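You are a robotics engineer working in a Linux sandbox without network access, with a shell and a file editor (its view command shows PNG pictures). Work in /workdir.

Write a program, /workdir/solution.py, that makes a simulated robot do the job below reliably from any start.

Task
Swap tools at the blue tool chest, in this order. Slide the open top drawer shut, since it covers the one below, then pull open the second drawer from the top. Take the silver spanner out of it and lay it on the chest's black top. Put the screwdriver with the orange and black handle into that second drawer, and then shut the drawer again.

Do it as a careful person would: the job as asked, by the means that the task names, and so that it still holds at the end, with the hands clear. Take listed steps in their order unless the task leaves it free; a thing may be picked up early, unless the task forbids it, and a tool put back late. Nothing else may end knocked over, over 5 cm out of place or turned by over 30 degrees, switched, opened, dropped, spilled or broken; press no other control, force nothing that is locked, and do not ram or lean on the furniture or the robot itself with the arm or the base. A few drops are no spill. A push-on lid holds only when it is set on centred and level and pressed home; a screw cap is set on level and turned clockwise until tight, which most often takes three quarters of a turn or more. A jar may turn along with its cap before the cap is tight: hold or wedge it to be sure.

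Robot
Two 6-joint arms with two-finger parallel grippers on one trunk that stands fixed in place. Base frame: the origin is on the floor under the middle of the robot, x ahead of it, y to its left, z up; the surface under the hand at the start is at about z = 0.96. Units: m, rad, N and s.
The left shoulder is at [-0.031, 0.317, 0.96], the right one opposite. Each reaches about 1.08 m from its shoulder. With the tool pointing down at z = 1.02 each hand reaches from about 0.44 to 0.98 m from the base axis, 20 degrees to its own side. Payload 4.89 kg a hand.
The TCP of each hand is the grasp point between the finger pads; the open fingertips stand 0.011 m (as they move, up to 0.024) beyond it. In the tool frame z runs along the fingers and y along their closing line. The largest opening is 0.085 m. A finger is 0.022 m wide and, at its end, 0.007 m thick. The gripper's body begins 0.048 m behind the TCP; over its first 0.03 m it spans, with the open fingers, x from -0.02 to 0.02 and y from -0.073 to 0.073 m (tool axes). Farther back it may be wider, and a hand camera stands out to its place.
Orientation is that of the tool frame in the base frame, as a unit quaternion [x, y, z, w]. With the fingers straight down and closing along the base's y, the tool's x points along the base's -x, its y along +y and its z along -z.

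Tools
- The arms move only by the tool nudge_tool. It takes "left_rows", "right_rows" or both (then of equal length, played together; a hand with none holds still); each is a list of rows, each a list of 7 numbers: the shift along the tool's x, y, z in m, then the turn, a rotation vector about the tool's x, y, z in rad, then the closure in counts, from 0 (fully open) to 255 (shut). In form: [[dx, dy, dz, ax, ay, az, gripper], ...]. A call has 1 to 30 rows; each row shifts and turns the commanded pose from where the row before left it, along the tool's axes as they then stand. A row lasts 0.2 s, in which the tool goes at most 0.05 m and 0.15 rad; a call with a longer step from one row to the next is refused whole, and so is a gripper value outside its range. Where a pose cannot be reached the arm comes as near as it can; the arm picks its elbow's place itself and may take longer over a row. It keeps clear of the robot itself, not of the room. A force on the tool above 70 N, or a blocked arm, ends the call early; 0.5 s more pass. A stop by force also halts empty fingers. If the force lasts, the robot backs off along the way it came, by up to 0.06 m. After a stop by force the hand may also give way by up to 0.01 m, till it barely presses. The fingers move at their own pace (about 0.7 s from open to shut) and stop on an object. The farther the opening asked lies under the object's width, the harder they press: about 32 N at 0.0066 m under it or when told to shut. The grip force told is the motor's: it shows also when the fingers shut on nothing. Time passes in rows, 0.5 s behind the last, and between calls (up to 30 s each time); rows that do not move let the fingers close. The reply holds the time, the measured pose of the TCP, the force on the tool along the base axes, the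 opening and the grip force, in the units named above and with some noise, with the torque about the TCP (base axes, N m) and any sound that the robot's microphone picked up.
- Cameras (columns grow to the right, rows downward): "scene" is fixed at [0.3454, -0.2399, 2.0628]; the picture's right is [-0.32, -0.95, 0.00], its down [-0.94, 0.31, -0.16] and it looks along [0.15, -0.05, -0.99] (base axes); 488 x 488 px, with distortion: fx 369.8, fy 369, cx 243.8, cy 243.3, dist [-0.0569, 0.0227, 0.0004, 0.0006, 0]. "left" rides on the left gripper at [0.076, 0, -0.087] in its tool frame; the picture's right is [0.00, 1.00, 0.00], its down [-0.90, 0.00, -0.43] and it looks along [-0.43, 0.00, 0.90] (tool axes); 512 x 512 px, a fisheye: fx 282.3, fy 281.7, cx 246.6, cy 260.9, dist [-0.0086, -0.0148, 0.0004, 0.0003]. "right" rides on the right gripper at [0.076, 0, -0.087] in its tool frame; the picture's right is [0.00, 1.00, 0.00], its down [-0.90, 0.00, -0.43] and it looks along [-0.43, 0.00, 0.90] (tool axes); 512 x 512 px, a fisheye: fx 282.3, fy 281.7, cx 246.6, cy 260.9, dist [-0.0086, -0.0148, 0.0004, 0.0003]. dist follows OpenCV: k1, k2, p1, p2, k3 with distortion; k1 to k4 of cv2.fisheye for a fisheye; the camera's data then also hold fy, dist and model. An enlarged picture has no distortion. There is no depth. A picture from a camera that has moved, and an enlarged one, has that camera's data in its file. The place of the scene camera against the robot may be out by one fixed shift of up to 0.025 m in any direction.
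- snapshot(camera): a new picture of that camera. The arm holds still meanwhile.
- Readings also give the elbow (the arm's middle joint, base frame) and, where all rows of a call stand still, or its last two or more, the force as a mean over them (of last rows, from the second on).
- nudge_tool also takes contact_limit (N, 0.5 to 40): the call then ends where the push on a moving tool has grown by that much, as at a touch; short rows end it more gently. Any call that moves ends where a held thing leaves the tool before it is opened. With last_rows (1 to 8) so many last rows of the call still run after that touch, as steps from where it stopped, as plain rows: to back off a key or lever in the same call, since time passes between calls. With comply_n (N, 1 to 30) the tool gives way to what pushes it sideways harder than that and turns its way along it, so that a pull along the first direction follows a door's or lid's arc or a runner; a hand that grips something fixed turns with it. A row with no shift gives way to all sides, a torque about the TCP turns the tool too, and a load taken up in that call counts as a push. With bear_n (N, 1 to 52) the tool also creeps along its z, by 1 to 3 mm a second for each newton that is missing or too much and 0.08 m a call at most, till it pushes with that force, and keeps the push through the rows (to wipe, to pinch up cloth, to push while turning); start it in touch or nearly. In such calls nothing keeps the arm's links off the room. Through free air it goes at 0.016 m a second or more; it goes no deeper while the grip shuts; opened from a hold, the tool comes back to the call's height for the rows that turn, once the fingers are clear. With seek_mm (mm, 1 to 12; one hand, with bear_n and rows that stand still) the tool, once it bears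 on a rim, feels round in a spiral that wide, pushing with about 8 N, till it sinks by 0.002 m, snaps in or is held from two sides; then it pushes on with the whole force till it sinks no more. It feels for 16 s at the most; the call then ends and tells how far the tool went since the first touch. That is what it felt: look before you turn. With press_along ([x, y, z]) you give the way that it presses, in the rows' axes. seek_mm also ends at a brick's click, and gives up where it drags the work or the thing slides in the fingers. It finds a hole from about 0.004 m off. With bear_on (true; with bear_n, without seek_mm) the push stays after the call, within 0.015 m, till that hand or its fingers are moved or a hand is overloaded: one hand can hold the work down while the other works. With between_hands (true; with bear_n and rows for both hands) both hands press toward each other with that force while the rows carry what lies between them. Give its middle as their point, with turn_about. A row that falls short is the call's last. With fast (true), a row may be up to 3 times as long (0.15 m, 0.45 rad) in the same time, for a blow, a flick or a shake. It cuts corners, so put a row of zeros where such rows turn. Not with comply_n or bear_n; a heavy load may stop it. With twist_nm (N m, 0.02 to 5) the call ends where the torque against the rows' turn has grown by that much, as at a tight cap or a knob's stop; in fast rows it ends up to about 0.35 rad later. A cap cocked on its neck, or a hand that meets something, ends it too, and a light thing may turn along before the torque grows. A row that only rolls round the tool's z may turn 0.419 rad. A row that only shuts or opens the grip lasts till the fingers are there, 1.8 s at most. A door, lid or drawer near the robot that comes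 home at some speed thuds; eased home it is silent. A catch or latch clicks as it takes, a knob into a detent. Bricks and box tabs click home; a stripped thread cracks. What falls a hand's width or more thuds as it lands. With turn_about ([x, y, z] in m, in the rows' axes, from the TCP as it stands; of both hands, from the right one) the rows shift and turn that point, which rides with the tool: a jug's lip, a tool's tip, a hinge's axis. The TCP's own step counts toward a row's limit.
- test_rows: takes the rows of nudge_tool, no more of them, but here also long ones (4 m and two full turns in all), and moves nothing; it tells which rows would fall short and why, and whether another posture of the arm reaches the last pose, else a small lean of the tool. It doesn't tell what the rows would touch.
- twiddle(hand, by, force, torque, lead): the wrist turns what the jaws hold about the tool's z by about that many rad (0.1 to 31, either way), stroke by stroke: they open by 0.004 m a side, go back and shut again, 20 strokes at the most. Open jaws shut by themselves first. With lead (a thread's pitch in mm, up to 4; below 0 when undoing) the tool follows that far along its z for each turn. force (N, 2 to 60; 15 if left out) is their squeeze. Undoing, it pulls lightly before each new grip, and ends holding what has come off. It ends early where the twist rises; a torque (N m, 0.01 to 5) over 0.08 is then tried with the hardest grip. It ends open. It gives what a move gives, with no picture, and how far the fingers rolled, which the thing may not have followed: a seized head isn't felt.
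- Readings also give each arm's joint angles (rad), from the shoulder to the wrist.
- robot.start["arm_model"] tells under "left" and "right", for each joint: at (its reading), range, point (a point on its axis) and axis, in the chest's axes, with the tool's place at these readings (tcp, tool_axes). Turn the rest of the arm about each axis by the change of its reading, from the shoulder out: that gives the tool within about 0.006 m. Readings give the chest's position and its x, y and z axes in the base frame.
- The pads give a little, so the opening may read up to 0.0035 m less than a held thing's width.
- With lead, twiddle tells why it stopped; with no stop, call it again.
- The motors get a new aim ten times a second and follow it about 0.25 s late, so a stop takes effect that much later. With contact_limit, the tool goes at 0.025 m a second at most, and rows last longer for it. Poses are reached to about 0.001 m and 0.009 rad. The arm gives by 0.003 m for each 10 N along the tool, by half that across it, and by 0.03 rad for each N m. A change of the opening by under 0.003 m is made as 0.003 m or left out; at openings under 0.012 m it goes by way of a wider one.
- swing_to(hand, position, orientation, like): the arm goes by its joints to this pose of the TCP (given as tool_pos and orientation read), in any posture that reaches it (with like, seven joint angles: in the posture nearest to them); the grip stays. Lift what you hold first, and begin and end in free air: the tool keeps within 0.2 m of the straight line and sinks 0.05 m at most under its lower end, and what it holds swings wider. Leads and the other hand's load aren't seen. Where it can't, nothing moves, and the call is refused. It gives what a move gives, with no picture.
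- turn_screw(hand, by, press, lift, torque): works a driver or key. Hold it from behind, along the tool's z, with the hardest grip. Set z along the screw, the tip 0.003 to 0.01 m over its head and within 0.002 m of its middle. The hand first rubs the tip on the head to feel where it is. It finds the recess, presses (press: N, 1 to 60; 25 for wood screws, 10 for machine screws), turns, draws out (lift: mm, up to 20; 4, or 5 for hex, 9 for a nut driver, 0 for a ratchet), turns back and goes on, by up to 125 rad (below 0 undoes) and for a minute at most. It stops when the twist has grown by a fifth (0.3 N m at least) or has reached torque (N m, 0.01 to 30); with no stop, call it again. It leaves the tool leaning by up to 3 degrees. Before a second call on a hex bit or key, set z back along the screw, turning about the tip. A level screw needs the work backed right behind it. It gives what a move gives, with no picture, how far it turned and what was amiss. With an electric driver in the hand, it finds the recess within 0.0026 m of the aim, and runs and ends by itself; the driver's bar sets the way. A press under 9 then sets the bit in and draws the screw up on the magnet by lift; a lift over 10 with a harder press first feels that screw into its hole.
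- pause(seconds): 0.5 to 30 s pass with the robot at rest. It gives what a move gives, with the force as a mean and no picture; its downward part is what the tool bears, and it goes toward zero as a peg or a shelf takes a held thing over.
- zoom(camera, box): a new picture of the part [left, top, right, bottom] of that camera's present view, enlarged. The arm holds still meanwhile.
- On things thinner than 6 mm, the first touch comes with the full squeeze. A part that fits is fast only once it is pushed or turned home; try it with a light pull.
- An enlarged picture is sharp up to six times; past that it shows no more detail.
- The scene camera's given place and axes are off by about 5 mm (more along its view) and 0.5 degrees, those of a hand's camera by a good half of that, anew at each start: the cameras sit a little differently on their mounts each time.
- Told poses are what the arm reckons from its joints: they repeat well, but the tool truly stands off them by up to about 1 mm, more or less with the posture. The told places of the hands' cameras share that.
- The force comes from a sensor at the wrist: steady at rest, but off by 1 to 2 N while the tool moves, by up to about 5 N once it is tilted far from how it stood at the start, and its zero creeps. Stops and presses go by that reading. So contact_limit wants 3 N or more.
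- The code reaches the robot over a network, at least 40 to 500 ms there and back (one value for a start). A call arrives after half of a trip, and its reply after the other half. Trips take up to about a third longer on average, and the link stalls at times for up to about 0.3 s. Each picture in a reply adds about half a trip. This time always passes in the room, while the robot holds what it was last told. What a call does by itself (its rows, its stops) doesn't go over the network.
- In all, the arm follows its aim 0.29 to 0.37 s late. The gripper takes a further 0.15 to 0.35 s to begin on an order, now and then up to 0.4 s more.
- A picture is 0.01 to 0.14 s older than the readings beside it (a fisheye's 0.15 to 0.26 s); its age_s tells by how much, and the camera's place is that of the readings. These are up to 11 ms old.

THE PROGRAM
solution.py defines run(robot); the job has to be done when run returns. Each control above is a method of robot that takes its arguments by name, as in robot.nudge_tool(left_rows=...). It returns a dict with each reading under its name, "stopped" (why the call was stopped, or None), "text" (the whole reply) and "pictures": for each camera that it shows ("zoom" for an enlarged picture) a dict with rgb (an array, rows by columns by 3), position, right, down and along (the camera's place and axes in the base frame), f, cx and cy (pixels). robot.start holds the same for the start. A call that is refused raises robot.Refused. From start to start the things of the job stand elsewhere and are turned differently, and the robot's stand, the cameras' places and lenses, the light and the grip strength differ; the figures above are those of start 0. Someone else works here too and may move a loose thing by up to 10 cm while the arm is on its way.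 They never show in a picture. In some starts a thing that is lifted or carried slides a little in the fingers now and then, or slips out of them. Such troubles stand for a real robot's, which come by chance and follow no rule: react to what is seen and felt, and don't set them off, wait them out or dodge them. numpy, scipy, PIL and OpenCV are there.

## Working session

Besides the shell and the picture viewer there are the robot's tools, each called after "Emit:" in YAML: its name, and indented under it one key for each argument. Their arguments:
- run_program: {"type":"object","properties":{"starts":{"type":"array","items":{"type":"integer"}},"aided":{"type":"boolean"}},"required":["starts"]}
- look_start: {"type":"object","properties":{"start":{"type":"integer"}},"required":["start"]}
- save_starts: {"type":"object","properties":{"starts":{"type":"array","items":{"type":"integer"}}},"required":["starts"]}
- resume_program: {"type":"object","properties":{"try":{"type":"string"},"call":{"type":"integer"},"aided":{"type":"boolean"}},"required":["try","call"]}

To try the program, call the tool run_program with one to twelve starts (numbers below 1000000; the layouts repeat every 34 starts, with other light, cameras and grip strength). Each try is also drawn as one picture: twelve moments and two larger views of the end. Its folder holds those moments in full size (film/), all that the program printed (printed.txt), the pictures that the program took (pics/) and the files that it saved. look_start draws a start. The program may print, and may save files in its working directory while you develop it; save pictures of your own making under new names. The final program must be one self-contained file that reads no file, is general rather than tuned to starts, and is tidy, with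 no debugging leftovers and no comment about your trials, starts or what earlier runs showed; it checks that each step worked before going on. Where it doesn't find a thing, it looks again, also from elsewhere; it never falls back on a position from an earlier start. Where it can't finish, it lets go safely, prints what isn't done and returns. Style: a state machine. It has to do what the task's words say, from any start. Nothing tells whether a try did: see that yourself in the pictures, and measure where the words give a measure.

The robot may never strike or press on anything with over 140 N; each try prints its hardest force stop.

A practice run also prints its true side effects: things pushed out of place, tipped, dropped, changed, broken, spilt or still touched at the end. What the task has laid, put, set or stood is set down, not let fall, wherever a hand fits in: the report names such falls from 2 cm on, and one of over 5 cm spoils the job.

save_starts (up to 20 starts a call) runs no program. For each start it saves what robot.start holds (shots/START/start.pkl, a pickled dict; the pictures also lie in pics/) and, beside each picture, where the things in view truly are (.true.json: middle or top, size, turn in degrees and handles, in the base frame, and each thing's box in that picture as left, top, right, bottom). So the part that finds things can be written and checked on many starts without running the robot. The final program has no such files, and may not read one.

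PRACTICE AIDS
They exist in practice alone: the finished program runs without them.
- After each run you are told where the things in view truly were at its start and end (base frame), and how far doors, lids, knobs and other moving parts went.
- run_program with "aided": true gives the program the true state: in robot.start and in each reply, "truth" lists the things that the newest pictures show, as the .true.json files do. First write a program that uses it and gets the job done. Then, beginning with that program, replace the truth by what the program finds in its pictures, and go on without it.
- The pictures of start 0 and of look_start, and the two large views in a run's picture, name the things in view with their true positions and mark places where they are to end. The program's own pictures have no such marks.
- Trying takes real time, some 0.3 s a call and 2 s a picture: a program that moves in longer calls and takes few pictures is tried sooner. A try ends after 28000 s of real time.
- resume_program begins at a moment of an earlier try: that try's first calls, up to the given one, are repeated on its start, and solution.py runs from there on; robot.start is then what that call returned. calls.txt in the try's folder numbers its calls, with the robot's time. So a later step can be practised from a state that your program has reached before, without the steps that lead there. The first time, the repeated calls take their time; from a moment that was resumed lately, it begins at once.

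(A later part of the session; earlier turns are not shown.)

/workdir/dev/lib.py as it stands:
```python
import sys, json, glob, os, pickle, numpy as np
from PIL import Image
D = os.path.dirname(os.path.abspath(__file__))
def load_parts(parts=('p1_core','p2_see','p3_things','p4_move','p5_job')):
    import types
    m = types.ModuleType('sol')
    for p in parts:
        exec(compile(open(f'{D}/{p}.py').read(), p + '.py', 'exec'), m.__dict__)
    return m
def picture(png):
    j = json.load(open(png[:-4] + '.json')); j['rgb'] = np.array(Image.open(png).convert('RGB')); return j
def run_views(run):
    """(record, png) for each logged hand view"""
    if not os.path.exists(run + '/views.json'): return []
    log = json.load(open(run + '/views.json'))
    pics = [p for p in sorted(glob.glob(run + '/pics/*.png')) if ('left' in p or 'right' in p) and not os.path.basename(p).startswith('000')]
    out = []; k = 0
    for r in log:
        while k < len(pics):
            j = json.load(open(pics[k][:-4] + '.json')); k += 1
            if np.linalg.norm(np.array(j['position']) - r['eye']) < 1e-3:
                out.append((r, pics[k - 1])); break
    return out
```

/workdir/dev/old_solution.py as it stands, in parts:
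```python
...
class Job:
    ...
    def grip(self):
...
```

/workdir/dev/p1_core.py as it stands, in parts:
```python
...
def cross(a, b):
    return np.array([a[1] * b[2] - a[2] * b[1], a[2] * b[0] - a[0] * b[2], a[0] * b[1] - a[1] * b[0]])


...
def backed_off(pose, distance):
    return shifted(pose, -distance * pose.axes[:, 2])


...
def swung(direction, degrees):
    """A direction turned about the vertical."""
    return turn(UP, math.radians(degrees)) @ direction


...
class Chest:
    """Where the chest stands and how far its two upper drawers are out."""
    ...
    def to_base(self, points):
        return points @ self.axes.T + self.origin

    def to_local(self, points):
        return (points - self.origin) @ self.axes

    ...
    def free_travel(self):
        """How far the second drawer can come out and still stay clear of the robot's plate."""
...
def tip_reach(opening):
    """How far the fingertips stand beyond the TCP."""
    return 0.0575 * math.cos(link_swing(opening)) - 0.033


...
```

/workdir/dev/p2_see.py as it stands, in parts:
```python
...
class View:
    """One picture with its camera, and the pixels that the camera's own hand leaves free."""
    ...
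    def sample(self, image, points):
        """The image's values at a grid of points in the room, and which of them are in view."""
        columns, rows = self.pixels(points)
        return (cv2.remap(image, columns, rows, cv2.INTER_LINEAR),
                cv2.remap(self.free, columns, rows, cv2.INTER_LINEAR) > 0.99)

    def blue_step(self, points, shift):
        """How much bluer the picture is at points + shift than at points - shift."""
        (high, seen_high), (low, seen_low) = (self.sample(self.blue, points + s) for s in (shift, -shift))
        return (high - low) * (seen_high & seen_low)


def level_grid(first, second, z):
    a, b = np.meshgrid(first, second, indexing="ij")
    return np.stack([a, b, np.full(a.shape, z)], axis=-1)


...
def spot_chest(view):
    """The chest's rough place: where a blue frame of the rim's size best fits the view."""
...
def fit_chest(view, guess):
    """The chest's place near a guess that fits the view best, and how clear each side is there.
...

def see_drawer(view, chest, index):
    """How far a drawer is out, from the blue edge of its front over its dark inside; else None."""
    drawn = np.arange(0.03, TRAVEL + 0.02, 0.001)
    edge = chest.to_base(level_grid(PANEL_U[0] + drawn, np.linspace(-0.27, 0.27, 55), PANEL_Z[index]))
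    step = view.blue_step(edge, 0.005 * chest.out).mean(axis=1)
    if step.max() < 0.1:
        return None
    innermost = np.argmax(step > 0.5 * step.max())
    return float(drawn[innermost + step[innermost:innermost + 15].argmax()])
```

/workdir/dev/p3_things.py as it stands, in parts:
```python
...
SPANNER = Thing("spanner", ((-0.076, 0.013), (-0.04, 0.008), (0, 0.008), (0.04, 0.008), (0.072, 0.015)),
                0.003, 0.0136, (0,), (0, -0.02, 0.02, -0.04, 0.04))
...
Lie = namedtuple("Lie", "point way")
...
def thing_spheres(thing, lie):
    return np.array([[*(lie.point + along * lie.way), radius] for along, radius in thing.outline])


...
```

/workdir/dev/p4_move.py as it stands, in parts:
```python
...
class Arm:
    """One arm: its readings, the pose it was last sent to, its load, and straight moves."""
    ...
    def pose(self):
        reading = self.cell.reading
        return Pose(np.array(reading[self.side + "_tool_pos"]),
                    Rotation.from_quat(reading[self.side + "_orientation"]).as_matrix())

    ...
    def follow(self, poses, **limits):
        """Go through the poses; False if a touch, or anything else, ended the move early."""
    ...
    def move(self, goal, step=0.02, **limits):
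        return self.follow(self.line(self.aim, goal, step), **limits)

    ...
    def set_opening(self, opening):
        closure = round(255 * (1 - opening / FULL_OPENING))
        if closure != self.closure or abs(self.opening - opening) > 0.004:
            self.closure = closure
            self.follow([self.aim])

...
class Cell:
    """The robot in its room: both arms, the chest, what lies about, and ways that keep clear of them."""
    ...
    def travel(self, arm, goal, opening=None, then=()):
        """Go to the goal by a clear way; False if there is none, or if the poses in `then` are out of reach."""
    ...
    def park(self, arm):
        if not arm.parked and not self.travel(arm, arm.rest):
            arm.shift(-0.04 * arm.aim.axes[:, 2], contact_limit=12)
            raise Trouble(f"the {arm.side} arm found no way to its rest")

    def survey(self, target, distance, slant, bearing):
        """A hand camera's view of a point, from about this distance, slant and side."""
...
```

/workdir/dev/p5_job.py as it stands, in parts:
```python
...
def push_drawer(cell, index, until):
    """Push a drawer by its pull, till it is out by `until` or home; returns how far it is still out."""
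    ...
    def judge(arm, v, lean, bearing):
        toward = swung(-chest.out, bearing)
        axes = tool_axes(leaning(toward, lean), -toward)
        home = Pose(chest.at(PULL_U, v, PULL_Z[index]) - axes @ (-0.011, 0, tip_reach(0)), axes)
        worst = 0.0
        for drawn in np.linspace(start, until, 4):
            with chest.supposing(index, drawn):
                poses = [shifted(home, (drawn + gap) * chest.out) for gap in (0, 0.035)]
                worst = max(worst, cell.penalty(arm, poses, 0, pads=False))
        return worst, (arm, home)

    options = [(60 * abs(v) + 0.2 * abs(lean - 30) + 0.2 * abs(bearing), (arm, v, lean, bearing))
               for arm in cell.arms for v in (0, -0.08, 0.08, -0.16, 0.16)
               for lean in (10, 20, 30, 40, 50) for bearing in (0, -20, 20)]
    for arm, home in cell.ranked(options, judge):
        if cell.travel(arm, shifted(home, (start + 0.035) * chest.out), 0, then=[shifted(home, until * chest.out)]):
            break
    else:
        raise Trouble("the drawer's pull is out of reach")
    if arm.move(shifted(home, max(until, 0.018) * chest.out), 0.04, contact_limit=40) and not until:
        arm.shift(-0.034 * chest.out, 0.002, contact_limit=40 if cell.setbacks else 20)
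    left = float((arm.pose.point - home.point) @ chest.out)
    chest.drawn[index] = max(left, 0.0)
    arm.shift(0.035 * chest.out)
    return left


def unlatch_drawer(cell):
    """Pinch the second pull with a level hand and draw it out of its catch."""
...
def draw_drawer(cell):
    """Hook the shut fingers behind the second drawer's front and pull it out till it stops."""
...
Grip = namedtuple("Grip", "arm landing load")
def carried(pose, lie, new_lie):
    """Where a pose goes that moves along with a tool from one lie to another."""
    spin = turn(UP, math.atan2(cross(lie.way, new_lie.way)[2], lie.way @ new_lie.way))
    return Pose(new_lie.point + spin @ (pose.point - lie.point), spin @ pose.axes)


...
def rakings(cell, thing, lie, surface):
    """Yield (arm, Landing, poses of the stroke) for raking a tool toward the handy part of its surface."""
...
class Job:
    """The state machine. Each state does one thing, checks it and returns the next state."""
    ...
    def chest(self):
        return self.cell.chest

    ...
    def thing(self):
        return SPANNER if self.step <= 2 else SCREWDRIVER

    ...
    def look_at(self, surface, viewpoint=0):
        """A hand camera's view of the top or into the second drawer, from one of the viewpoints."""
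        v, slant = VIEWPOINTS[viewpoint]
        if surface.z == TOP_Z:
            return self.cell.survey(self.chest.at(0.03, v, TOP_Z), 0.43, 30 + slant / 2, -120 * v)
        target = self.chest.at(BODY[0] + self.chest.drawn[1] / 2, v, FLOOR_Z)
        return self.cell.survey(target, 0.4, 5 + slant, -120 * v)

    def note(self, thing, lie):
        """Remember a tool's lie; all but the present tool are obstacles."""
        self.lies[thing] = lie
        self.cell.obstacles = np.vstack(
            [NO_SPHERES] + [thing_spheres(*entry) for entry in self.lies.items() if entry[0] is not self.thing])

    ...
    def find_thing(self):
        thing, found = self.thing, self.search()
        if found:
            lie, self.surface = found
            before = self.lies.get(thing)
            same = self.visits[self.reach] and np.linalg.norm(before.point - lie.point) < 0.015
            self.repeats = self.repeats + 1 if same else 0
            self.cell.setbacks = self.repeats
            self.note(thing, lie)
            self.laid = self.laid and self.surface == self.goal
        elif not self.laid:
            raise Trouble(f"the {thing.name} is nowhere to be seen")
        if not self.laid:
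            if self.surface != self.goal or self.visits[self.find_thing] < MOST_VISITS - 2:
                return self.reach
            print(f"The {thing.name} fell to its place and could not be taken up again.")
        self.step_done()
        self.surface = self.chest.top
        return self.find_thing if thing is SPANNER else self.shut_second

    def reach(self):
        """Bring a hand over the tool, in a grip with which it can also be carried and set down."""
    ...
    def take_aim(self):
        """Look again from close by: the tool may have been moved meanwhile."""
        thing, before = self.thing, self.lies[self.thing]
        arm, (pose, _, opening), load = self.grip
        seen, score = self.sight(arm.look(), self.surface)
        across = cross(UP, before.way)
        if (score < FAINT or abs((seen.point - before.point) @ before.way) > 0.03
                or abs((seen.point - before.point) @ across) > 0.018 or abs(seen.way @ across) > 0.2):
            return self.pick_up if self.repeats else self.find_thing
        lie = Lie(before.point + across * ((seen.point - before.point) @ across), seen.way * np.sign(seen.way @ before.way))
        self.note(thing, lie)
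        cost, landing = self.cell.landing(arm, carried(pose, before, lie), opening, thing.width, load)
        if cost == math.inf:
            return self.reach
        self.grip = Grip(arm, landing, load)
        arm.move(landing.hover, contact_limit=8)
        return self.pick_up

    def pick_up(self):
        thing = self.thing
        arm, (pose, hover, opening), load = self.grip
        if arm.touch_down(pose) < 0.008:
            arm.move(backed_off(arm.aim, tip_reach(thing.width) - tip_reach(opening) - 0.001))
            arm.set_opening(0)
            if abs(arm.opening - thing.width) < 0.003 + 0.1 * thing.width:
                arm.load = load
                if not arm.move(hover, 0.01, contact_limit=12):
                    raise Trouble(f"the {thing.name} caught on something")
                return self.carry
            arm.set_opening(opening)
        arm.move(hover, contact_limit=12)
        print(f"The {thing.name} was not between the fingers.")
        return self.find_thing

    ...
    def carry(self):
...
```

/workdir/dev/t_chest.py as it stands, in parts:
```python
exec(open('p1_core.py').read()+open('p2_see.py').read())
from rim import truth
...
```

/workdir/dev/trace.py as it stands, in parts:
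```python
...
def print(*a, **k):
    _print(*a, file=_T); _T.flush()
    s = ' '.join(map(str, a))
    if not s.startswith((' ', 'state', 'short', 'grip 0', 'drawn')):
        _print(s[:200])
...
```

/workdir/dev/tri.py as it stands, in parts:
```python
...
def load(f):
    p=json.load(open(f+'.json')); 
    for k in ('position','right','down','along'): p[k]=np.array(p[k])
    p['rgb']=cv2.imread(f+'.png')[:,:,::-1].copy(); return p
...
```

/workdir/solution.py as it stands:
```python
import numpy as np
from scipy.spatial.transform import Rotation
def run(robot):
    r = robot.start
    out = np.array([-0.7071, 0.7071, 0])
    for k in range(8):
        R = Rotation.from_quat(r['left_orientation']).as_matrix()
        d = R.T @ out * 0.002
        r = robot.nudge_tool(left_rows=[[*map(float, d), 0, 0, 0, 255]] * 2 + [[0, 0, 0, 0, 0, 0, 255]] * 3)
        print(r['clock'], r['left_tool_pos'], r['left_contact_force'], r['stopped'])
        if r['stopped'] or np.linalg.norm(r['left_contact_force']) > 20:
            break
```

```bash
cd /workdir/dev; python3 - <<'E'
s=open('p5_job.py').read()
s=s.replace('''        self.note(thing, lie)
        cost, landing = self.cell.landing(arm, carried(pose, before, lie), opening, thing.width, load)
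        if cost == math.inf:
            return self.reach
        self.grip''','''        cost, landing = self.cell.landing(arm, carried(pose, before, lie), opening, thing.width, load)
        self.note(thing, lie)
        if cost == math.inf:
            return self.pick_up if np.linalg.norm(lie.point - before.point) < 0.004 else self.reach
        self.grip''')
s=s.replace('''                arm.load = load
                if not''','''                self.grip, arm.load = Grip(arm, Landing(arm.pose, hover, opening), load), load
                if not''')
open('p5_job.py','w').write(s)
E
cat > t_drawer.py <<'E'
from lib import *
S=load_parts(('p1_core','p2_see'))
def feats(view, chest, index):
    drawn = np.arange(0.03, S.TRAVEL + 0.02, 0.001)
    edge = chest.to_base(S.level_grid(S.PANEL_U[0] + drawn, np.linspace(-0.27, 0.27, 55), S.PANEL_Z[index]))
    step = view.blue_step(edge, 0.005 * chest.out).mean(axis=1)
    if step.max() < 0.1: return None
    i = np.argmax(step > 0.5 * step.max()); i += step[i:i + 15].argmax()
    g=view.rgb.mean(axis=2)
    def br(offs):
        v,ok=view.sample(g,np.array([edge[i]+o*chest.out for o in offs])); return float(np.median(v[ok])) if ok.any() else -1
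    return round(drawn[i],3), round(float(step[i]),2), round(br([-0.006,-0.009,-0.012])), round(br([0.004,0.007,0.01])), round(br([0.022,0.028,0.034]))
rows=[]
for run in sorted(glob.glob('/workdir/runs/0*')):
    seen=set()
    for r,p in run_views(run):
        key=tuple(np.round(r['eye'],2))+tuple(np.round(r['chest'][3:],2))
        if r['held'] or r['opening']<0.08 or key in seen or r['point'][2]<1.04: continue
        seen.add(key)
        c=S.Chest(*r['chest'][:3])
        v=S.View(picture(p),S.Pose(np.array(r['point']),np.array(r['axes'])),min(r['opening'],0.085))
        for i in (0,1):
            rows.append((i,round(r['chest'][3+i],2),round(r['chest'][4-i],2),round(float(c.to_local(v.eye)[0]),2),round(float(v.eye[2]),2),feats(v,c,i),p[14:]))
    pics=sorted(glob.glob(run+'/pics/*scene.png'))
    L=run_views(run)
    if L and len(pics)>1:
        c=S.Chest(*L[-1][0]['chest'][:3])
        for p in pics:
            for i in (0,1): rows.append((i,'scene',0,0,0,feats(S.View(picture(p)),c,i),p[14:]))
import collections
G=collections.defaultdict(list)
for r in rows:
    k=(r[0], r[1] if r[1]=='scene' else 'open' if r[1]>0.03 else 'shut', 'other open' if r[2]>0.03 else 'other shut', 'high' if r[4]>1.25 else 'low')
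    G[k].append(r)
for k,v in sorted(G.items(),key=str):
    f=[r[5] for r in v if r[5]]
    print(k,len(v),'found',len(f)); print('    ',[tuple(map(float,x)) for x in f[:14]])
E
python3 t_drawer.py
```

```text
(0, 'open', 'other shut', 'high') 21 found 21
     [(0.109, 0.26, 23.0, 60.0, 97.0), (0.12, 0.26, 22.0, 62.0, 107.0), (0.11, 0.26, 33.0, 74.0, 129.0), (0.103, 0.25, 37.0, 81.0, 132.0), (0.124, 0.27, 31.0, 78.0, 127.0), (0.116, 0.26, 32.0, 85.0, 160.0), (0.117, 0.25, 32.0, 79.0, 137.0), (0.126, 0.27, 39.0, 88.0, 154.0), (0.132, 0.25, 32.0, 89.0, 148.0), (0.114, 0.24, 28.0, 77.0, 148.0), (0.105, 0.28, 35.0, 88.0, 152.0), (0.135, 0.27, 18.0, 63.0, 116.0), (0.115, 0.26, 25.0, 68.0, 115.0), (0.122, 0.27, 26.0, 71.0, 132.0)]
(0, 'scene', 'other shut', 'low') 61 found 47
     [(0.127, 0.19, 19.0, 49.0, 98.0), (0.128, 0.19, 26.0, 54.0, 111.0), (0.114, 0.22, 22.0, 53.0, 86.0), (0.115, 0.14, 28.0, 55.0, 86.0), (0.125, 0.2, 26.0, 52.0, 102.0), (0.124, 0.2, 26.0, 53.0, 100.0), (0.132, 0.17, 26.0, 51.0, 88.0), (0.132, 0.19, 33.0, 61.0, 116.0), (0.115, 0.23, 27.0, 62.0, 92.0), (0.115, 0.24, 28.0, 70.0, 99.0), (0.122, 0.15, 33.0, 55.0, 99.0), (0.121, 0.23, 26.0, 57.0, 103.0), (0.172, 0.16, 83.0, 46.0, 79.0), (0.117, 0.23, 29.0, 65.0, 109.0)]
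(0, 'shut', 'other open', 'high') 23 found 0
     []
(0, 'shut', 'other open', 'low') 47 found 32
     [(0.065, 0.13, 67.0, 46.0, 25.0), (0.169, 0.23, 27.0, 88.0, 100.0), (0.069, 0.13, 69.0, 41.0, 25.0), (0.064, 0.12, 73.0, 40.0, 28.0), (0.301, 0.23, 21.0, 71.0, 131.0), (0.194, 0.15, 9.0, 23.0, 105.0), (0.067, 0.12, 90.0, 52.0, 35.0), (0.192, 0.14, 16.0, 34.0, 163.0), (0.066, 0.15, 66.0, 36.0, 23.0), (0.067, 0.14, 71.0, 41.0, 25.0), (0.066, 0.14, 64.0, 37.0, 20.0), (0.07, 0.14, 76.0, 45.0, 26.0), (0.069, 0.15, 73.0, 42.0, 25.0), (0.068, 0.13, 90.0, 54.0, 34.0)]
(1, 'open', 'other shut', 'high') 23 found 0
     []
(1, 'open', 'other shut', 'low') 47 found 46
     [(0.334, 0.3, 11.0, 32.0, 130.0), (0.056, 0.35, 24.0, 27.0, 110.0), (0.179, 0.25, 14.0, 64.0, 141.0), (0.337, 0.3, 12.0, 41.0, 138.0), (0.052, 0.26, 31.0, 46.0, 210.0), (0.334, 0.29, 13.0, 43.0, 124.0), (0.334, 0.29, 14.0, 45.0, 129.0), (0.05, 0.26, 37.0, 40.0, 128.0), (0.339, 0.28, 19.0, 57.0, 161.0), (0.057, 0.37, 43.0, 32.0, 152.0), (0.337, 0.34, 13.0, 36.0, 125.0), (0.335, 0.25, 12.0, 34.0, 120.0), (0.054, 0.36, 28.0, 28.0, 109.0), (0.336, 0.28, 11.0, 40.0, 129.0)]
(1, 'scene', 'other shut', 'low') 61 found 47
     [(0.121, 0.19, 20.0, 48.0, 96.0), (0.122, 0.19, 27.0, 54.0, 108.0), (0.1, 0.21, 21.0, 51.0, 85.0), (0.1, 0.13, 27.0, 54.0, 88.0), (0.118, 0.2, 26.0, 51.0, 99.0), (0.117, 0.19, 26.0, 52.0, 94.0), (0.122, 0.17, 28.0, 50.0, 89.0), (0.122, 0.19, 35.0, 60.0, 112.0), (0.112, 0.22, 28.0, 63.0, 93.0), (0.111, 0.22, 29.0, 70.0, 102.0), (0.089, 0.15, 32.0, 55.0, 96.0), (0.089, 0.21, 26.0, 57.0, 103.0), (0.144, 0.17, 93.0, 47.0, 79.0), (0.11, 0.21, 29.0, 64.0, 110.0)]
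(1, 'shut', 'other open', 'high') 21 found 21
     [(0.102, 0.24, 25.0, 61.0, 96.0), (0.116, 0.24, 24.0, 63.0, 107.0), (0.104, 0.25, 34.0, 75.0, 128.0), (0.095, 0.22, 40.0, 82.0, 131.0), (0.121, 0.26, 34.0, 77.0, 127.0), (0.111, 0.24, 37.0, 87.0, 154.0), (0.112, 0.23, 35.0, 83.0, 136.0), (0.124, 0.26, 37.0, 88.0, 150.0), (0.131, 0.22, 36.0, 90.0, 145.0), (0.109, 0.22, 29.0, 77.0, 141.0), (0.097, 0.26, 42.0, 88.0, 146.0), (0.134, 0.24, 20.0, 63.0, 114.0), (0.11, 0.24, 28.0, 67.0, 112.0), (0.119, 0.25, 27.0, 72.0, 127.0)]
```

```bash
cd /workdir/dev; python3 - <<'E'
s=open('p2_see.py').read()
a=s.index("def see_drawer")
s=s[:a]+'''def see_drawer(view, chest, index):
    """How far a drawer is out, from the blue edge between its dark inside and its bright pull; else None."""
    drawn = np.arange(0.03, TRAVEL + 0.025, 0.001)
    edge = chest.to_base(level_grid(PANEL_U[0] + drawn, np.linspace(-0.27, 0.27, 55), PANEL_Z[index]))
    inside, pull = (np.median(view.sample(view.rgb.mean(axis=2), edge + by * chest.out)[0], axis=1) for by in (-0.01, 0.028))
    step = view.blue_step(edge, 0.005 * chest.out).mean(axis=1) * (pull > 1.8 * inside)
    if step.max() < 0.1:
        return None
    innermost = np.argmax(step > 0.5 * step.max())
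    return float(drawn[innermost + step[innermost:innermost + 15].argmax()])
'''
open('p2_see.py','w').write(s)
s=open('t_drawer.py').read()
s=s.replace("rows=[]\n","def feats(v,c,i):\n    d=S.see_drawer(v,c,i); return d and (round(d,3),)\nrows=[]\n").replace("[tuple(map(float,x)) for x in f[:14]]","[x[0] for x in f]")
open('t_drawer.py','w').write(s)
E
python3 t_drawer.py
cat > t_start.py <<'E'
from lib import *
S=load_parts()
bad=0
for k in range(40):
    st=pickle.load(open(f'/workdir/shots/{k}/start.pkl','rb'))
    v=S.View(st['pictures']['scene']); c,sides=S.fit_chest(v,S.spot_chest(v))
    print(k, S.see_drawer(v,c,0) and round(S.see_drawer(v,c,0),3), end='; ')
E
python3 t_start.py
```

```text
(0, 'open', 'other shut', 'high') 21 found 21
     [0.109, 0.12, 0.11, 0.103, 0.124, 0.116, 0.117, 0.126, 0.132, 0.114, 0.105, 0.135, 0.115, 0.122, 0.114, 0.109, 0.141, 0.131, 0.141, 0.11, 0.112]
(0, 'scene', 'other shut', 'low') 61 found 42
     [0.127, 0.128, 0.114, 0.115, 0.125, 0.124, 0.132, 0.132, 0.115, 0.115, 0.122, 0.121, 0.117, 0.117, 0.113, 0.113, 0.118, 0.118, 0.125, 0.124, 0.134, 0.134, 0.106, 0.106, 0.126, 0.126, 0.121, 0.121, 0.12, 0.121, 0.133, 0.133, 0.109, 0.108, 0.109, 0.109, 0.102, 0.102, 0.127, 0.127, 0.124, 0.124]
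(0, 'shut', 'other open', 'high') 23 found 0
     []
(0, 'shut', 'other open', 'low') 47 found 31
     [0.301, 0.169, 0.303, 0.301, 0.301, 0.194, 0.305, 0.192, 0.303, 0.302, 0.302, 0.304, 0.304, 0.304, 0.304, 0.298, 0.192, 0.304, 0.305, 0.304, 0.303, 0.304, 0.302, 0.299, 0.303, 0.308, 0.309, 0.305, 0.306, 0.303, 0.302]
(1, 'open', 'other shut', 'high') 23 found 0
     []
(1, 'open', 'other shut', 'low') 47 found 43
     [0.334, 0.056, 0.179, 0.337, 0.052, 0.334, 0.334, 0.05, 0.339, 0.057, 0.337, 0.335, 0.054, 0.336, 0.338, 0.033, 0.338, 0.338, 0.07, 0.338, 0.331, 0.054, 0.338, 0.34, 0.337, 0.337, 0.052, 0.338, 0.075, 0.335, 0.331, 0.337, 0.05, 0.344, 0.09, 0.338, 0.339, 0.056, 0.341, 0.337, 0.058, 0.335, 0.082]
(1, 'scene', 'other shut', 'low') 61 found 42
     [0.121, 0.122, 0.1, 0.1, 0.118, 0.117, 0.122, 0.122, 0.112, 0.111, 0.089, 0.089, 0.11, 0.109, 0.089, 0.089, 0.089, 0.089, 0.101, 0.1, 0.118, 0.118, 0.078, 0.078, 0.113, 0.113, 0.103, 0.103, 0.103, 0.104, 0.109, 0.109, 0.075, 0.074, 0.093, 0.093, 0.079, 0.079, 0.124, 0.124, 0.09, 0.089]
(1, 'shut', 'other open', 'high') 21 found 21
     [0.102, 0.116, 0.104, 0.095, 0.121, 0.111, 0.112, 0.124, 0.131, 0.109, 0.097, 0.134, 0.11, 0.119, 0.109, 0.102, 0.143, 0.13, 0.142, 0.104, 0.106]
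0 0.121; 1 0.121; 2 0.121; 3 0.122; 4 0.123; 5 0.123; 6 0.128; 7 0.121; 8 0.121; 9 0.121; 10 0.122; 11 0.119; 12 0.119; 13 0.124; 14 0.121; 15 0.12; 16 0.126; 17 0.123; 18 0.123; 19 0.127; 20 0.12; 21 0.123; 22 0.12; 23 0.123; 24 0.123; 25 0.123; 26 0.123; 27 0.122; 28 0.12; 29 0.125; 30 0.122; 31 0.125; 32 0.119; 33 0.119; 34 0.12; 35 0.117; 36 0.124; 37 0.122; 38 0.122; 39 0.122; 
```

```bash
cd /workdir/dev; sed -i 's/for gap in (0, 0.035)\]/for gap in (0, 0.04)]/; s/(start + 0.035) \* chest.out/(start + 0.04) * chest.out/; s/arm.shift(0.035 \* chest.out)/arm.shift(0.04 * chest.out)/' p5_job.py
cat > fake.py <<'E'
from lib import *
import time, math
from scipy.spatial.transform import Rotation as Ro
S=load_parts()
class Fake:
    class Refused(Exception): pass
    def __init__(s,k):
        st=pickle.load(open(f'/workdir/shots/{k}/start.pkl','rb')); st.pop('pictures'); s.start=st; s.r=dict(st); s.log=[]; s.stop=None
    def nudge_tool(s,contact_limit=None,**a):
        r=dict(s.r); r['stopped']=None
        for h in('left','right'):
            if h+'_rows' in a:
                p=np.array(r[h+'_tool_pos']); R=Ro.from_quat(r[h+'_orientation']).as_matrix()
                assert 1<=len(a[h+'_rows'])<=30
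                for row in a[h+'_rows']:
                    assert np.linalg.norm(row[:3])<=0.05 and np.linalg.norm(row[3:6])<=0.15,row
                    p=p+R@row[:3]; R=R@Ro.from_rotvec(row[3:6]).as_matrix()
                r[h+'_tool_pos']=p; r[h+'_orientation']=Ro.from_matrix(R).as_quat(); r[h+'_gripper_width']=max(0.085*(1-row[6]/255), getattr(s,'width',0))
                s.log.append((h,p.round(3).tolist(),contact_limit,len(a[h+'_rows'])))
        s.r=r; return r
    def test_rows(s,**a): return {'text':''}
def chest_of(k):
    t=[x for x in json.load(open(f'/workdir/shots/{k}/pics/000_scene.true.json'))['things'] if x['name']=='tool chest top'][0]
    return S.Chest(t['top'][0],t['top'][1],math.radians(t['yaw']-90))
S.Arm.look=lambda self: None
E
cat > t_ops.py <<'E'
from fake import *
for k in range(34):
    f=Fake(k); job=S.Job(f); cell=job.cell; t0=time.time(); out=[]
    def do(name,fn):
        n=len(f.log)
        try: fn()
        except S.Trouble as e: out.append(f'{name}!{e}')
        else: out.append(f"{name}:{f.log[-1][0][0] if len(f.log)>n else ''}{'g' if any(l[2]==12 for l in f.log[n:]) else ''}")
    do('park',lambda:[cell.park(a) for a in cell.arms])
    c=cell.chest=chest_of(k); c.drawn[0]=0.12
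    do('sv',lambda:cell.survey(c.at(0.06,0,S.TOP_Z),0.47,38,0))
    do('top',lambda:S.push_drawer(cell,0,0)); c.drawn[0]=0
    f.width=0.0235; do('unl',lambda:S.unlatch_drawer(cell)); f.width=0
    do('draw',lambda:S.draw_drawer(cell)); c.drawn[1]=min(0.375,c.free_travel()+(0.02 if k else 0.011))
    for s,n in((c.liner,'L'),(c.top,'T')):
        for v in range(4): do(f'{n}{v}',lambda:job.look_at(s,v))
    if c.drawn[1]>0.22: do('p1',lambda:S.push_drawer(cell,1,0.12))
    do('p0',lambda:S.push_drawer(cell,1,0)); c.drawn[1]=0
    for v in range(3): do(f'G{v}',lambda:job.look_at(c.liner,v))
    do('park',lambda:[cell.park(a) for a in cell.arms])
    print(k,round(time.time()-t0,1),' '.join(out))
E
python3 t_ops.py
```

```text
0 1.2 park:l sv:r top:r unl:l draw:l L0:r L1:r L2:r L3:r T0:r T1:r T2:r T3:r p0:l G0:r G1:r G2:r park:r
1 1.5 park:l sv:r top:r unl:r draw:r L0:r L1:r L2:r L3:r T0:r T1:r T2:l T3:l p1:l p0:l G0:l G1:l G2:l park:l
2 0.8 park:l sv:l top:l unl:r draw:r L0:r L1:r L2:r L3:r T0:l T1:l T2:l T3:l p1:l p0:l G0:l G1:l G2:l park:l
3 1.5 park:l sv:r top:r unl:r draw:r L0:r L1:r L2:r L3:r T0:r T1:r T2:l T3:l p1:l p0:l G0:l G1:l G2:l park:l
4 1.5 park:l sv:r top:r unl:r draw:r L0:r L1:r L2:r L3:r T0:r T1:r T2:l T3:l p1:l p0:l G0:l G1:l G2:l park:l
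5 1.5 park:l sv:l top:l unl:r draw:r L0:r L1:r L2:l L3:l T0:l T1:l T2:l T3:l p1:r p0:r G0:l G1:l G2:l park:l
6 0.8 park:l sv:l top:l unl:r draw:r L0:r L1:r L2:r L3:r T0:l T1:l T2:l T3:l p1:r p0:r G0:l G1:l G2:l park:l
7 0.8 park:l sv:l top:l unl:r draw:r L0:r L1:r L2:r L3:r T0:l T1:l T2:l T3:l p1:l p0:l G0:l G1:l G2:l park:l
8 1.5 park:l sv:r top:r unl:r draw:r L0:r L1:r L2:r L3:r T0:r T1:r T2:l T3:l p1:l p0:l G0:l G1:l G2:l park:l
9 1.6 park:l sv:r top:r unl:r draw:r L0:r L1:r L2:r L3:r T0:r T1:r T2:l T3:l p1:l p0:l G0:l G1:l G2:l park:l
10 1.5 park:l sv:r top:r unl:r draw:r L0:r L1:r L2:r L3:r T0:r T1:r T2:l T3:l p1:l p0:l G0:l G1:l G2:l park:l
11 1.4 park:l sv:r top:r unl:r draw:r L0:r L1:r L2:r L3:r T0:r T1:r T2:l T3:l p1:l p0:l G0:l G1:l G2:l park:l
12 1.4 park:l sv:r top:r unl:r draw:r L0:r L1:r L2:r L3:r T0:r T1:r T2:l T3:l p1:l p0:l G0:l G1:l G2:l park:l
13 1.5 park:l sv:l top:l unl:r draw:r L0:r L1:r L2:l L3:l T0:l T1:l T2:l T3:l p1:r p0:r G0:l G1:l G2:l park:l
14 0.9 park:l sv:l top:l unl:r draw:r L0:r L1:r L2:r L3:r T0:l T1:l T2:l T3:l p1:r p0:r G0:l G1:l G2:l park:l
15 1.5 park:l sv:r top:r unl:r draw:r L0:r L1:r L2:r L3:r T0:r T1:r T2:l T3:l p1:l p0:l G0:l G1:l G2:l park:l
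16 0.9 park:l sv:l top:l unl:r draw:r L0:r L1:r L2:r L3:r T0:l T1:l T2:l T3:l p1:r p0:r G0:l G1:l G2:l park:l
17 1.4 park:l sv:r top:r unl:r draw:r L0:r L1:r L2:r L3:r T0:r T1:r T2:l T3:l p1:l p0:l G0:l G1:l G2:l park:l
18 1.4 park:l sv:l top:l unl:r draw:r L0:r L1:r L2:l L3:l T0:l T1:l T2:l T3:l p1:r p0:r G0:l G1:l G2:l park:l
19 1.5 park:l sv:r top:r unl:r draw:r L0:r L1:r L2:r L3:r T0:r T1:r T2:l T3:l p1:l p0:l G0:l G1:l G2:l park:l
20 1.5 park:l sv:r top:r unl:l draw:l L0:l L1:l L2:l L3:l T0:l T1:r T2:r T3:r p1:r p0:r G0:r G1:r G2:r park:r
21 1.5 park:l sv:l top:l unl:r draw:r L0:r L1:r L2:l L3:l T0:l T1:l T2:l T3:l p1:r p0:r G0:l G1:l G2:l park:l
22 1.5 park:l sv:l top:l unl:r draw:r L0:r L1:r L2:l L3:l T0:l T1:l T2:l T3:l p1:r p0:r G0:l G1:l G2:l park:l
23 1.6 park:l sv:r top:r unl:r draw:r L0:r L1:r L2:r L3:r T0:r T1:r T2:l T3:l p1:l p0:l G0:l G1:l G2:l park:l
24 0.8 park:l sv:l top:l unl:r draw:r L0:r L1:r L2:r L3:r T0:l T1:l T2:l T3:l p1:l p0:l G0:l G1:l G2:l park:l
25 0.7 park:l sv:l top:l unl:r draw:r L0:r L1:r L2:r L3:r T0:l T1:l T2:l T3:l p1:l p0:l G0:l G1:l G2:l park:l
26 1.4 park:l sv:r top:r unl:r draw:r L0:r L1:r L2:r L3:r T0:r T1:r T2:l T3:l p1:l p0:l G0:l G1:l G2:l park:l
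27 1.6 park:l sv:r top:r unl:r draw:r L0:r L1:r L2:r L3:r T0:r T1:r T2:l T3:l p1:l p0:l G0:l G1:l G2:l park:l
28 1.4 park:l sv:r top:r unl:r draw:r L0:r L1:r L2:r L3:r T0:r T1:r T2:l T3:l p1:l p0:l G0:l G1:l G2:l park:l
29 1.5 park:l sv:r top:r unl:r draw:r L0:r L1:r L2:r L3:r T0:r T1:r T2:l T3:l p1:l p0:l G0:l G1:l G2:l park:l
30 0.9 park:l sv:r top:r unl:r draw:r L0:r L1:r L2:r L3:r T0:r T1:r T2:l T3:l p1:l p0:l G0:l G1:l G2:l park:l
31 1.4 park:l sv:r top:r unl:r draw:r L0:r L1:r L2:r L3:r T0:r T1:r T2:l T3:l p1:l p0:l G0:l G1:l G2:l park:l
32 1.4 park:l sv:l top:l unl:r draw:r L0:r L1:r L2:l L3:l T0:l T1:l T2:l T3:l p1:r p0:r G0:l G1:l G2:l park:l
33 1.5 park:l sv:r top:r unl:r draw:r L0:r L1:r L2:r L3:r T0:r T1:r T2:l T3:l p1:l p0:l G0:l G1:l G2:l park:l
```

```bash
cd /workdir/dev; cat > t_cover.py <<'E'
from fake import *
from multiprocessing import Pool
import collections, builtins
S.print=lambda *a: None
def case(args):
    k,name,where,seed=args
    rng=np.random.default_rng(seed)
    f=Fake(k); job=S.Job(f); cell=job.cell
    for a in cell.arms: cell.park(a)
    c=cell.chest=chest_of(k); c.drawn[1]=0.375 if k else 0.196
    job.step=2 if name=='spanner' else 3; thing=job.thing
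    surf=c.top if where=='top' else c.liner; job.surface=surf
    def rand(thing,surf):
        while True:
            lo,hi=np.array(surf.low),np.array(surf.high)
            if surf.z<0.9: lo[0]=max(lo[0],0.19)
            lie=S.Lie(c.at(*rng.uniform(lo,hi),surf.z+thing.height),S.swung(c.out,rng.uniform(0,360)))
            sp=S.thing_spheres(thing,lie); fl=c.to_local(sp[:,:3])[:,:2]
            if (np.minimum(fl-np.array(surf.low),hi-fl)-sp[:,3:]).min()>0.002: return lie
    lie=rand(thing,surf)
    other=S.SCREWDRIVER if thing is S.SPANNER else S.SPANNER
    while True:
        o=rand(other,c.top)
        if np.linalg.norm(S.thing_spheres(other,o)[:,None,:3]-S.thing_spheres(thing,lie)[:,:3],axis=2).min()>0.09: break
    job.note(other,o); job.note(thing,lie)
    desc=[*c.to_local(lie.point)[:2].round(3).tolist(),round(math.degrees(math.atan2(lie.way@c.side,lie.way@c.out)))]
    t0=time.time(); story=[]
    for n in range(4):
        job.look_at(surf)
        st=job.reach()
        if st==job.take_aim:
            arm,(pose,hover,op),load=job.grip
            story.append('grip%s tilt%d'%(arm.side[0],round(math.degrees(math.acos(-pose.axes[2,2])))))
            arm.load=load; f.width=thing.width; arm.set_opening(0); nl=len(f.log)
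            S.see_screwdriver=lambda *a: None
            try: job.carry(); story.append('carried'+('G' if any(l[2]==12 for l in f.log[nl:]) else '')+str(len(f.log)-nl))
            except S.Trouble as e: story.append('NOCARRY')
            break
        for arm,landing,stroke in S.itertools.islice(S.rakings(cell,thing,lie,surf),40):
            if cell.travel(arm,landing.hover,0): break
        else:
            story.append('STUCK'); break
        tip=lambda p:p.point+S.tip_reach(0)*p.axes[:,2]
        d=tip(stroke[-1])-tip(landing.pose); d[2]=0; L=np.linalg.norm(d); d/=L
        sp=S.thing_spheres(thing,lie); rel=sp[:,:3]-tip(stroke[-1]); 
        near=np.abs(rel@S.cross(S.UP,d))<0.045
        mv=max(0,0.01-(rel@d-sp[:,3])[near].min()); lie=S.Lie(lie.point+mv*d,lie.way); job.note(thing,lie)
        arm.move(S.backed_off(stroke[-1],0.04))
        story.append('rake%d'%(mv*1000))
    else: story.append('ENDLESS')
    return args,desc,story,round(time.time()-t0,1)
if __name__=='__main__':
    N=int(sys.argv[1]); ks=eval(sys.argv[2])
    jobs=[(ks[i%len(ks)],n,w,i) for n,w in eval(sys.argv[3]) for i in range(N)]
    R=Pool(2).map(case,jobs,2)
    G=collections.defaultdict(list)
    for r in R: G[r[0][1:3]].append(r)
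    for g,v in G.items():
        ok=[r for r in v if r[2][-1].startswith('carried')]
        print(g,len(v),'ok',len(ok),'direct',sum(len(r[2])==2 for r in ok),'guarded',sum('G' in r[2][-1] for r in ok),'time',np.percentile([r[3] for r in v],[50,90,100]))
        for r in v:
            if r not in ok or len(r[2])>3 or r[3]>15: print('   ',r[0][0],r[0][3],r[1:])
E
time python3 t_cover.py 50 "[1,2,3,5,6,20,30]" "[('spanner','liner'),('screwdriver','top'),('screwdriver','liner'),('spanner','top')]"
```

```text
('spanner', 'liner') 50 ok 47 direct 42 guarded 7 time [1.2  2.11 4.2 ]
    5 3 ([0.224, -0.157, -72], ['STUCK'], 1.1)
    20 19 ([0.214, -0.113, -101], ['STUCK'], 1.2)
    2 43 ([0.45, -0.272, 7], ['STUCK'], 1.1)
('screwdriver', 'top') 50 ok 45 direct 44 guarded 0 time [0.5 1.2 3.6]
    5 3 ([-0.184, -0.175, -72], ['STUCK'], 1.1)
    5 10 ([-0.156, 0.009, 49], ['STUCK'], 1.2)
    20 12 ([-0.142, -0.1, 83], ['STUCK'], 1.1)
    6 25 ([-0.122, 0.177, -30], ['STUCK'], 1.1)
    3 44 ([-0.15, -0.108, -116], ['STUCK'], 1.1)
('screwdriver', 'liner') 50 ok 47 direct 46 guarded 0 time [0.5  2.02 7.  ]
    5 3 ([0.224, -0.157, -72], ['STUCK'], 2.0)
    30 13 ([0.223, -0.037, -66], ['STUCK'], 2.3)
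    20 19 ([0.214, -0.113, -101], ['STUCK'], 2.4)
('spanner', 'top') 50 ok 43 direct 42 guarded 0 time [0.6 0.8 2.1]
    2 1 ([-0.076, 0.192, 109], ['STUCK'], 0.8)
    5 10 ([-0.156, 0.009, 49], ['STUCK'], 0.7)
    20 12 ([-0.142, -0.1, 83], ['STUCK'], 0.7)
    6 18 ([-0.045, 0.144, 101], ['STUCK'], 0.7)
    6 25 ([-0.122, 0.177, -30], ['STUCK'], 0.7)
    6 32 ([-0.151, 0.048, 136], ['STUCK'], 0.7)
    3 44 ([-0.15, -0.108, -116], ['STUCK'], 0.7)
real	1m34.201s
user	3m5.805s
sys	0m0.331s
```

```bash
cd /workdir/dev; cat > trace.py <<'E'


import json as _json, functools as _ft
_T = open('trace.txt', 'w')
_print = print
def _log(*a):
    _print(*a, file=_T); _T.flush()
def print(*a):
    _log('!!', *a); _print(' '.join(map(str, a))[:200])
_nudge = Cell.nudge
def _nudge2(self, **a):
    r = _nudge(self, **a); l = self.reading
    for h in ('left', 'right'):
        if h + '_rows' in a:
            extra = [x for x in l['text'].split('\n') if not x.startswith(('left', 'right', 'chest', 'clock', 'stopped'))]
            p = np.array(l[h + '_tool_pos']); p = self.chest.to_local(p) if self.chest else p
            _log('   ', l['clock'], h[0], len(a[h + '_rows']), a.get('contact_limit', ''), p.round(4).tolist(), 'F', l[h + '_contact_force'], 'w', l[h + '_gripper_width'], (r or '')[:70].replace('stopped in row', 'STOP').replace('the force on the tool changed', 'touch'), extra or '')
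    return r
Cell.nudge = _nudge2
_agrees = Arm.agrees
def _agrees2(self, corners):
    r = _agrees(self, corners)
    if not r: _log('    disagrees', self.side, [c.point.round(3).tolist() for c in corners])
    return r
Arm.agrees = _agrees2
_LOG = []
def _look2(self):
    self.follow([self.aim])
    reply = self.cell.robot.snapshot(camera=self.side)
    v = View(reply["pictures"][self.side], self.pose, self.opening)
    c = self.cell.chest
    _LOG.append(dict(clock=self.cell.reading['clock'], side=self.side, eye=list(map(float, v.eye)), point=self.pose.point.tolist(), axes=self.pose.axes.tolist(), opening=self.opening,
                     chest=[float(c.origin[0]), float(c.origin[1]), float(c.heading)] + [float(d) for d in c.drawn] if c else None, truth={t['name']: t for t in reply.get('truth', [])}, held=len(self.load) > 0))
    _json.dump(_LOG, open('views.json', 'w'))
    return v
Arm.look = _look2
def _desc(job, lie):
    return lie and (job.chest.to_local(lie.point).round(3).tolist(), round(math.degrees(math.atan2(lie.way @ job.chest.side, lie.way @ job.chest.out))))
_sight = Job.sight
def _sight2(self, view, surface):
    lie, score = _sight(self, view, surface)
    t = _LOG[-1]['truth'].get('spanner' if self.thing is SPANNER else 'cross screwdriver')
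    _log('  sight', self.thing.name, surface.z, _desc(self, lie), round(score, 2), 'truth', t and (_desc(self, Lie(np.array(t['handles'][0]), swung(np.array([1.0, 0, 0]), t['yaw']))), t.get('tilt')))
    return lie, score
Job.sight = _sight2
_see_drawer = see_drawer
def see_drawer(view, chest, index):
    r = _see_drawer(view, chest, index); _log('  drawer', index, r, chest.drawn); return r
def _wrap(name):
    f = getattr(Job, name)
    @_ft.wraps(f)
    def g(self):
        _log('state', name, self.thing.name, self.cell.reading['clock'])
        if name == 'rake': _print('rake', self.thing.name, _desc(self, self.lies[self.thing]))
        if name == 'take_aim': _log('  grip', self.grip.arm.side, (self.grip.landing.pose.axes[:, 2] @ self.chest.axes).round(2), round(self.grip.landing.opening, 3))
        return f(self)
    setattr(Job, name, g)
for _n in 'find_chest shut_top unlatch draw_out check_open shut_second check_shut find_thing reach take_aim pick_up rake carry set_down slipped withdraw'.split():
    _wrap(_n)
E
cat > build.sh <<'E'
#!/bin/bash
cd /workdir/dev
cat p1_core.py p2_see.py p3_things.py p4_move.py p5_job.py "$@" > ../solution.py
E
chmod +x build.sh; ./build.sh trace.py; python3 -c "import ast;ast.parse(open('/workdir/solution.py').read())"; wc -l ../solution.py
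```

```text
1438 ../solution.py
```

Emit:
run_program:
  starts: [0,14,16]
  aided: true

```text
start 0: the program ran to its end; ended at 523 s after 396 calls; force stops 0; side effects: none; picture: runs/013_start0/film.png
truly, at the start (base frame, m): top tool chest drawer middle [0.53, -0.459, 0.872], slid to 0.12 (shut 0.0, open 0.375); tool chest top top [0.684, -0.614, 0.96], turned -135.0 degrees; cross screwdriver middle [0.66, -0.687, 0.975], turned 140.0 degrees
truly, at the end (base frame, m): top tool chest drawer middle [0.615, -0.544, 0.872], slid to -0.0 (shut 0.0, open 0.375); second tool chest drawer middle [0.477, -0.406, 0.779], slid to 0.1953 (shut 0.0, open 0.375); spanner middle [0.563, -0.399, 0.762], turned -150.0 degrees; tool chest top top [0.684, -0.614, 0.96], turned -135.0 degrees; cross screwdriver middle [0.66, -0.687, 0.975], turned 140.0 degrees; second tool chest drawer inside top [0.54, -0.469, 0.759], turned -135.0 degrees
truly, parts that move: top tool chest drawer slides from 0 (shut) to 375 (open) mm: 120 at the start, 0 to 120 on the way, -0 at the end; fourth tool chest drawer slides from 0 (shut) to 375 (open) mm: 0 at the start, 0 to 0 on the way, 0 at the end; fifth tool chest drawer slides from 0 (shut) to 375 (open) mm: 0 at the start, 0 to 0 on the way, 0 at the end; second tool chest drawer slides from 0 (shut) to 375 (open) mm: 195.6 at the start, 195.3 to 195.6 on the way, 195.3 at the end
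rake spanner ([0.233, -0.064, 0.762], 74)
While trying to lay the spanner on the top: the spanner is out of reach.
rake spanner ([0.233, -0.062, 0.762], 76)
While trying to lay the spanner on the top: the spanner is out of reach.
rake spanner ([0.233, -0.066, 0.762], 75)
While trying to lay the spanner on the top: the spanner is out of reach.
rake spanner ([0.233, -0.06, 0.762], 75)
While trying to lay the spanner on the top: the spanner is out of reach.
rake spanner ([0.231, -0.064, 0.762], 74)
While trying to lay the spanner on the top: the spanner is out of reach.
rake spanner ([0.233, -0.06, 0.762], 76)
While trying to lay the spanner on the top: the spanner is out of reach.
rake spanner ([0.233, -0.064, 0.762], 75)
While trying to lay the spanner on the top: the spanner is out of reach.
rake spanner ([0.239, -0.06, 0.762], 75)
While trying to lay the spanner on the top: the spanner is out of reach.
rake spanner ([0.233, -0.066, 0.762], 74)
While trying to lay the spanner on the top: the spanner is out of reach.
rake spanner ([0.233, -0.062, 0.762], 75)
While trying to lay the spanner on the top: the spanner is out of reach.
rake spanner ([0.233, -0.064, 0.762], 74)
While trying to lay the spanner on the top: the spanner is out of reach.
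rake spanner ([0.237, -0.064, 0.762], 78)
While trying to lay the spanner on the top: the spanner is out of reach.
rake spanner ([0.235, -0.06, 0.762], 76)
While trying to lay the spanner on the top: the spanner is out of reach.
rake spanner ([0.233, -0.066, 0.762], 74)
While trying to lay the spanner on the top: the spanner is out of reach.
Not done: lay the spanner on the top; put the screwdriver into the second drawer; shut the second drawer.

start 14: the program ran to its end; ended at 308 s after 152 calls; force stops 0; side effects: none; picture: runs/013_start14/film.png
truly, at the start (base frame, m): top tool chest drawer middle [0.749, 0.1, 0.872], slid to 0.12 (shut 0.0, open 0.375); tool chest top top [0.968, 0.1, 0.96], turned -90.0 degrees; cross screwdriver middle [0.861, 0.181, 0.975], turned -89.0 degrees
truly, at the end (base frame, m): top tool chest drawer middle [0.869, 0.1, 0.872], slid to -0.0 (shut 0.0, open 0.375); second tool chest drawer middle [0.869, 0.1, 0.779], slid to -0.0 (shut 0.0, open 0.375); spanner middle [0.811, -0.098, 0.964], turned 91.0 degrees; tool chest top top [0.968, 0.1, 0.96], turned -90.0 degrees; vice screw bar middle [0.508, -0.53, 0.926], turned to -0.0 degrees (shut 0.0, open 200.0); vice jaw middle [0.582, -0.53, 0.95], slid to -0.0 (shut 0.0, open 0.08)
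truly, parts that move: top tool chest drawer slides from 0 (shut) to 375 (open) mm: 120 at the start, -0 to 120 on the way, -0 at the end; vice screw bar turns from 0 (shut) to 200 (open) degrees: -0 at the start, -0 to -0 on the way, -0 at the end; vice jaw slides from 0 (shut) to 80 (open) mm: -0 at the start, -0 to -0 on the way, -0 at the end; fourth tool chest drawer slides from 0 (shut) to 375 (open) mm: 0 at the start, 0 to 0 on the way, 0 at the end; fifth tool chest drawer slides from 0 (shut) to 375 (open) mm: 0 at the start, 0 to 0 on the way, 0 at the end; second tool chest drawer slides from 0 (shut) to 375 (open) mm: 375 at the start, -0 to 375 on the way, -0 at the end; third tool chest drawer slides from 0 (shut) to 375 (open) mm: 0 at the start, 0 to 0 on the way, 0 at the end
rake spanner ([0.507, -0.22, 0.762], -152)
The screwdriver: it slipped out of the fingers.
Done.

start 16: the program ran to its end; ended at 278 s after 142 calls; force stops 0; side effects: none; picture: runs/013_start16/film.png
truly, at the start (base frame, m): top tool chest drawer middle [0.749, 0.1, 0.872], slid to 0.12 (shut 0.0, open 0.375); tool chest top top [0.968, 0.1, 0.96], turned -90.0 degrees; cross screwdriver middle [0.867, 0.017, 0.975], turned -34.0 degrees
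truly, at the end (base frame, m): top tool chest drawer middle [0.869, 0.1, 0.872], slid to -0.0 (shut 0.0, open 0.375); second tool chest drawer middle [0.869, 0.1, 0.779], slid to -0.0 (shut 0.0, open 0.375); spanner middle [0.846, -0.148, 0.964], turned -29.0 degrees; tool chest top top [0.968, 0.1, 0.96], turned -90.0 degrees; vice screw bar middle [0.508, -0.53, 0.926], turned to -0.0 degrees (shut 0.0, open 200.0); vice jaw middle [0.582, -0.53, 0.95], slid to -0.0 (shut 0.0, open 0.08)
truly, parts that move: top tool chest drawer slides from 0 (shut) to 375 (open) mm: 120 at the start, -0 to 120 on the way, -0 at the end; vice screw bar turns from 0 (shut) to 200 (open) degrees: -0 at the start, -0 to -0 on the way, -0 at the end; vice jaw slides from 0 (shut) to 80 (open) mm: -0 at the start, -0 to -0 on the way, -0 at the end; fourth tool chest drawer slides from 0 (shut) to 375 (open) mm: 0 at the start, 0 to 0 on the way, 0 at the end; fifth tool chest drawer slides from 0 (shut) to 375 (open) mm: 0 at the start, 0 to 0 on the way, 0 at the end; second tool chest drawer slides from 0 (shut) to 375 (open) mm: 375 at the start, -0 to 375 on the way, -0 at the end; third tool chest drawer slides from 0 (shut) to 375 (open) mm: 0 at the start, 0 to 0 on the way, 0 at the end
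The spanner: it slipped out of the fingers.
Done.
```

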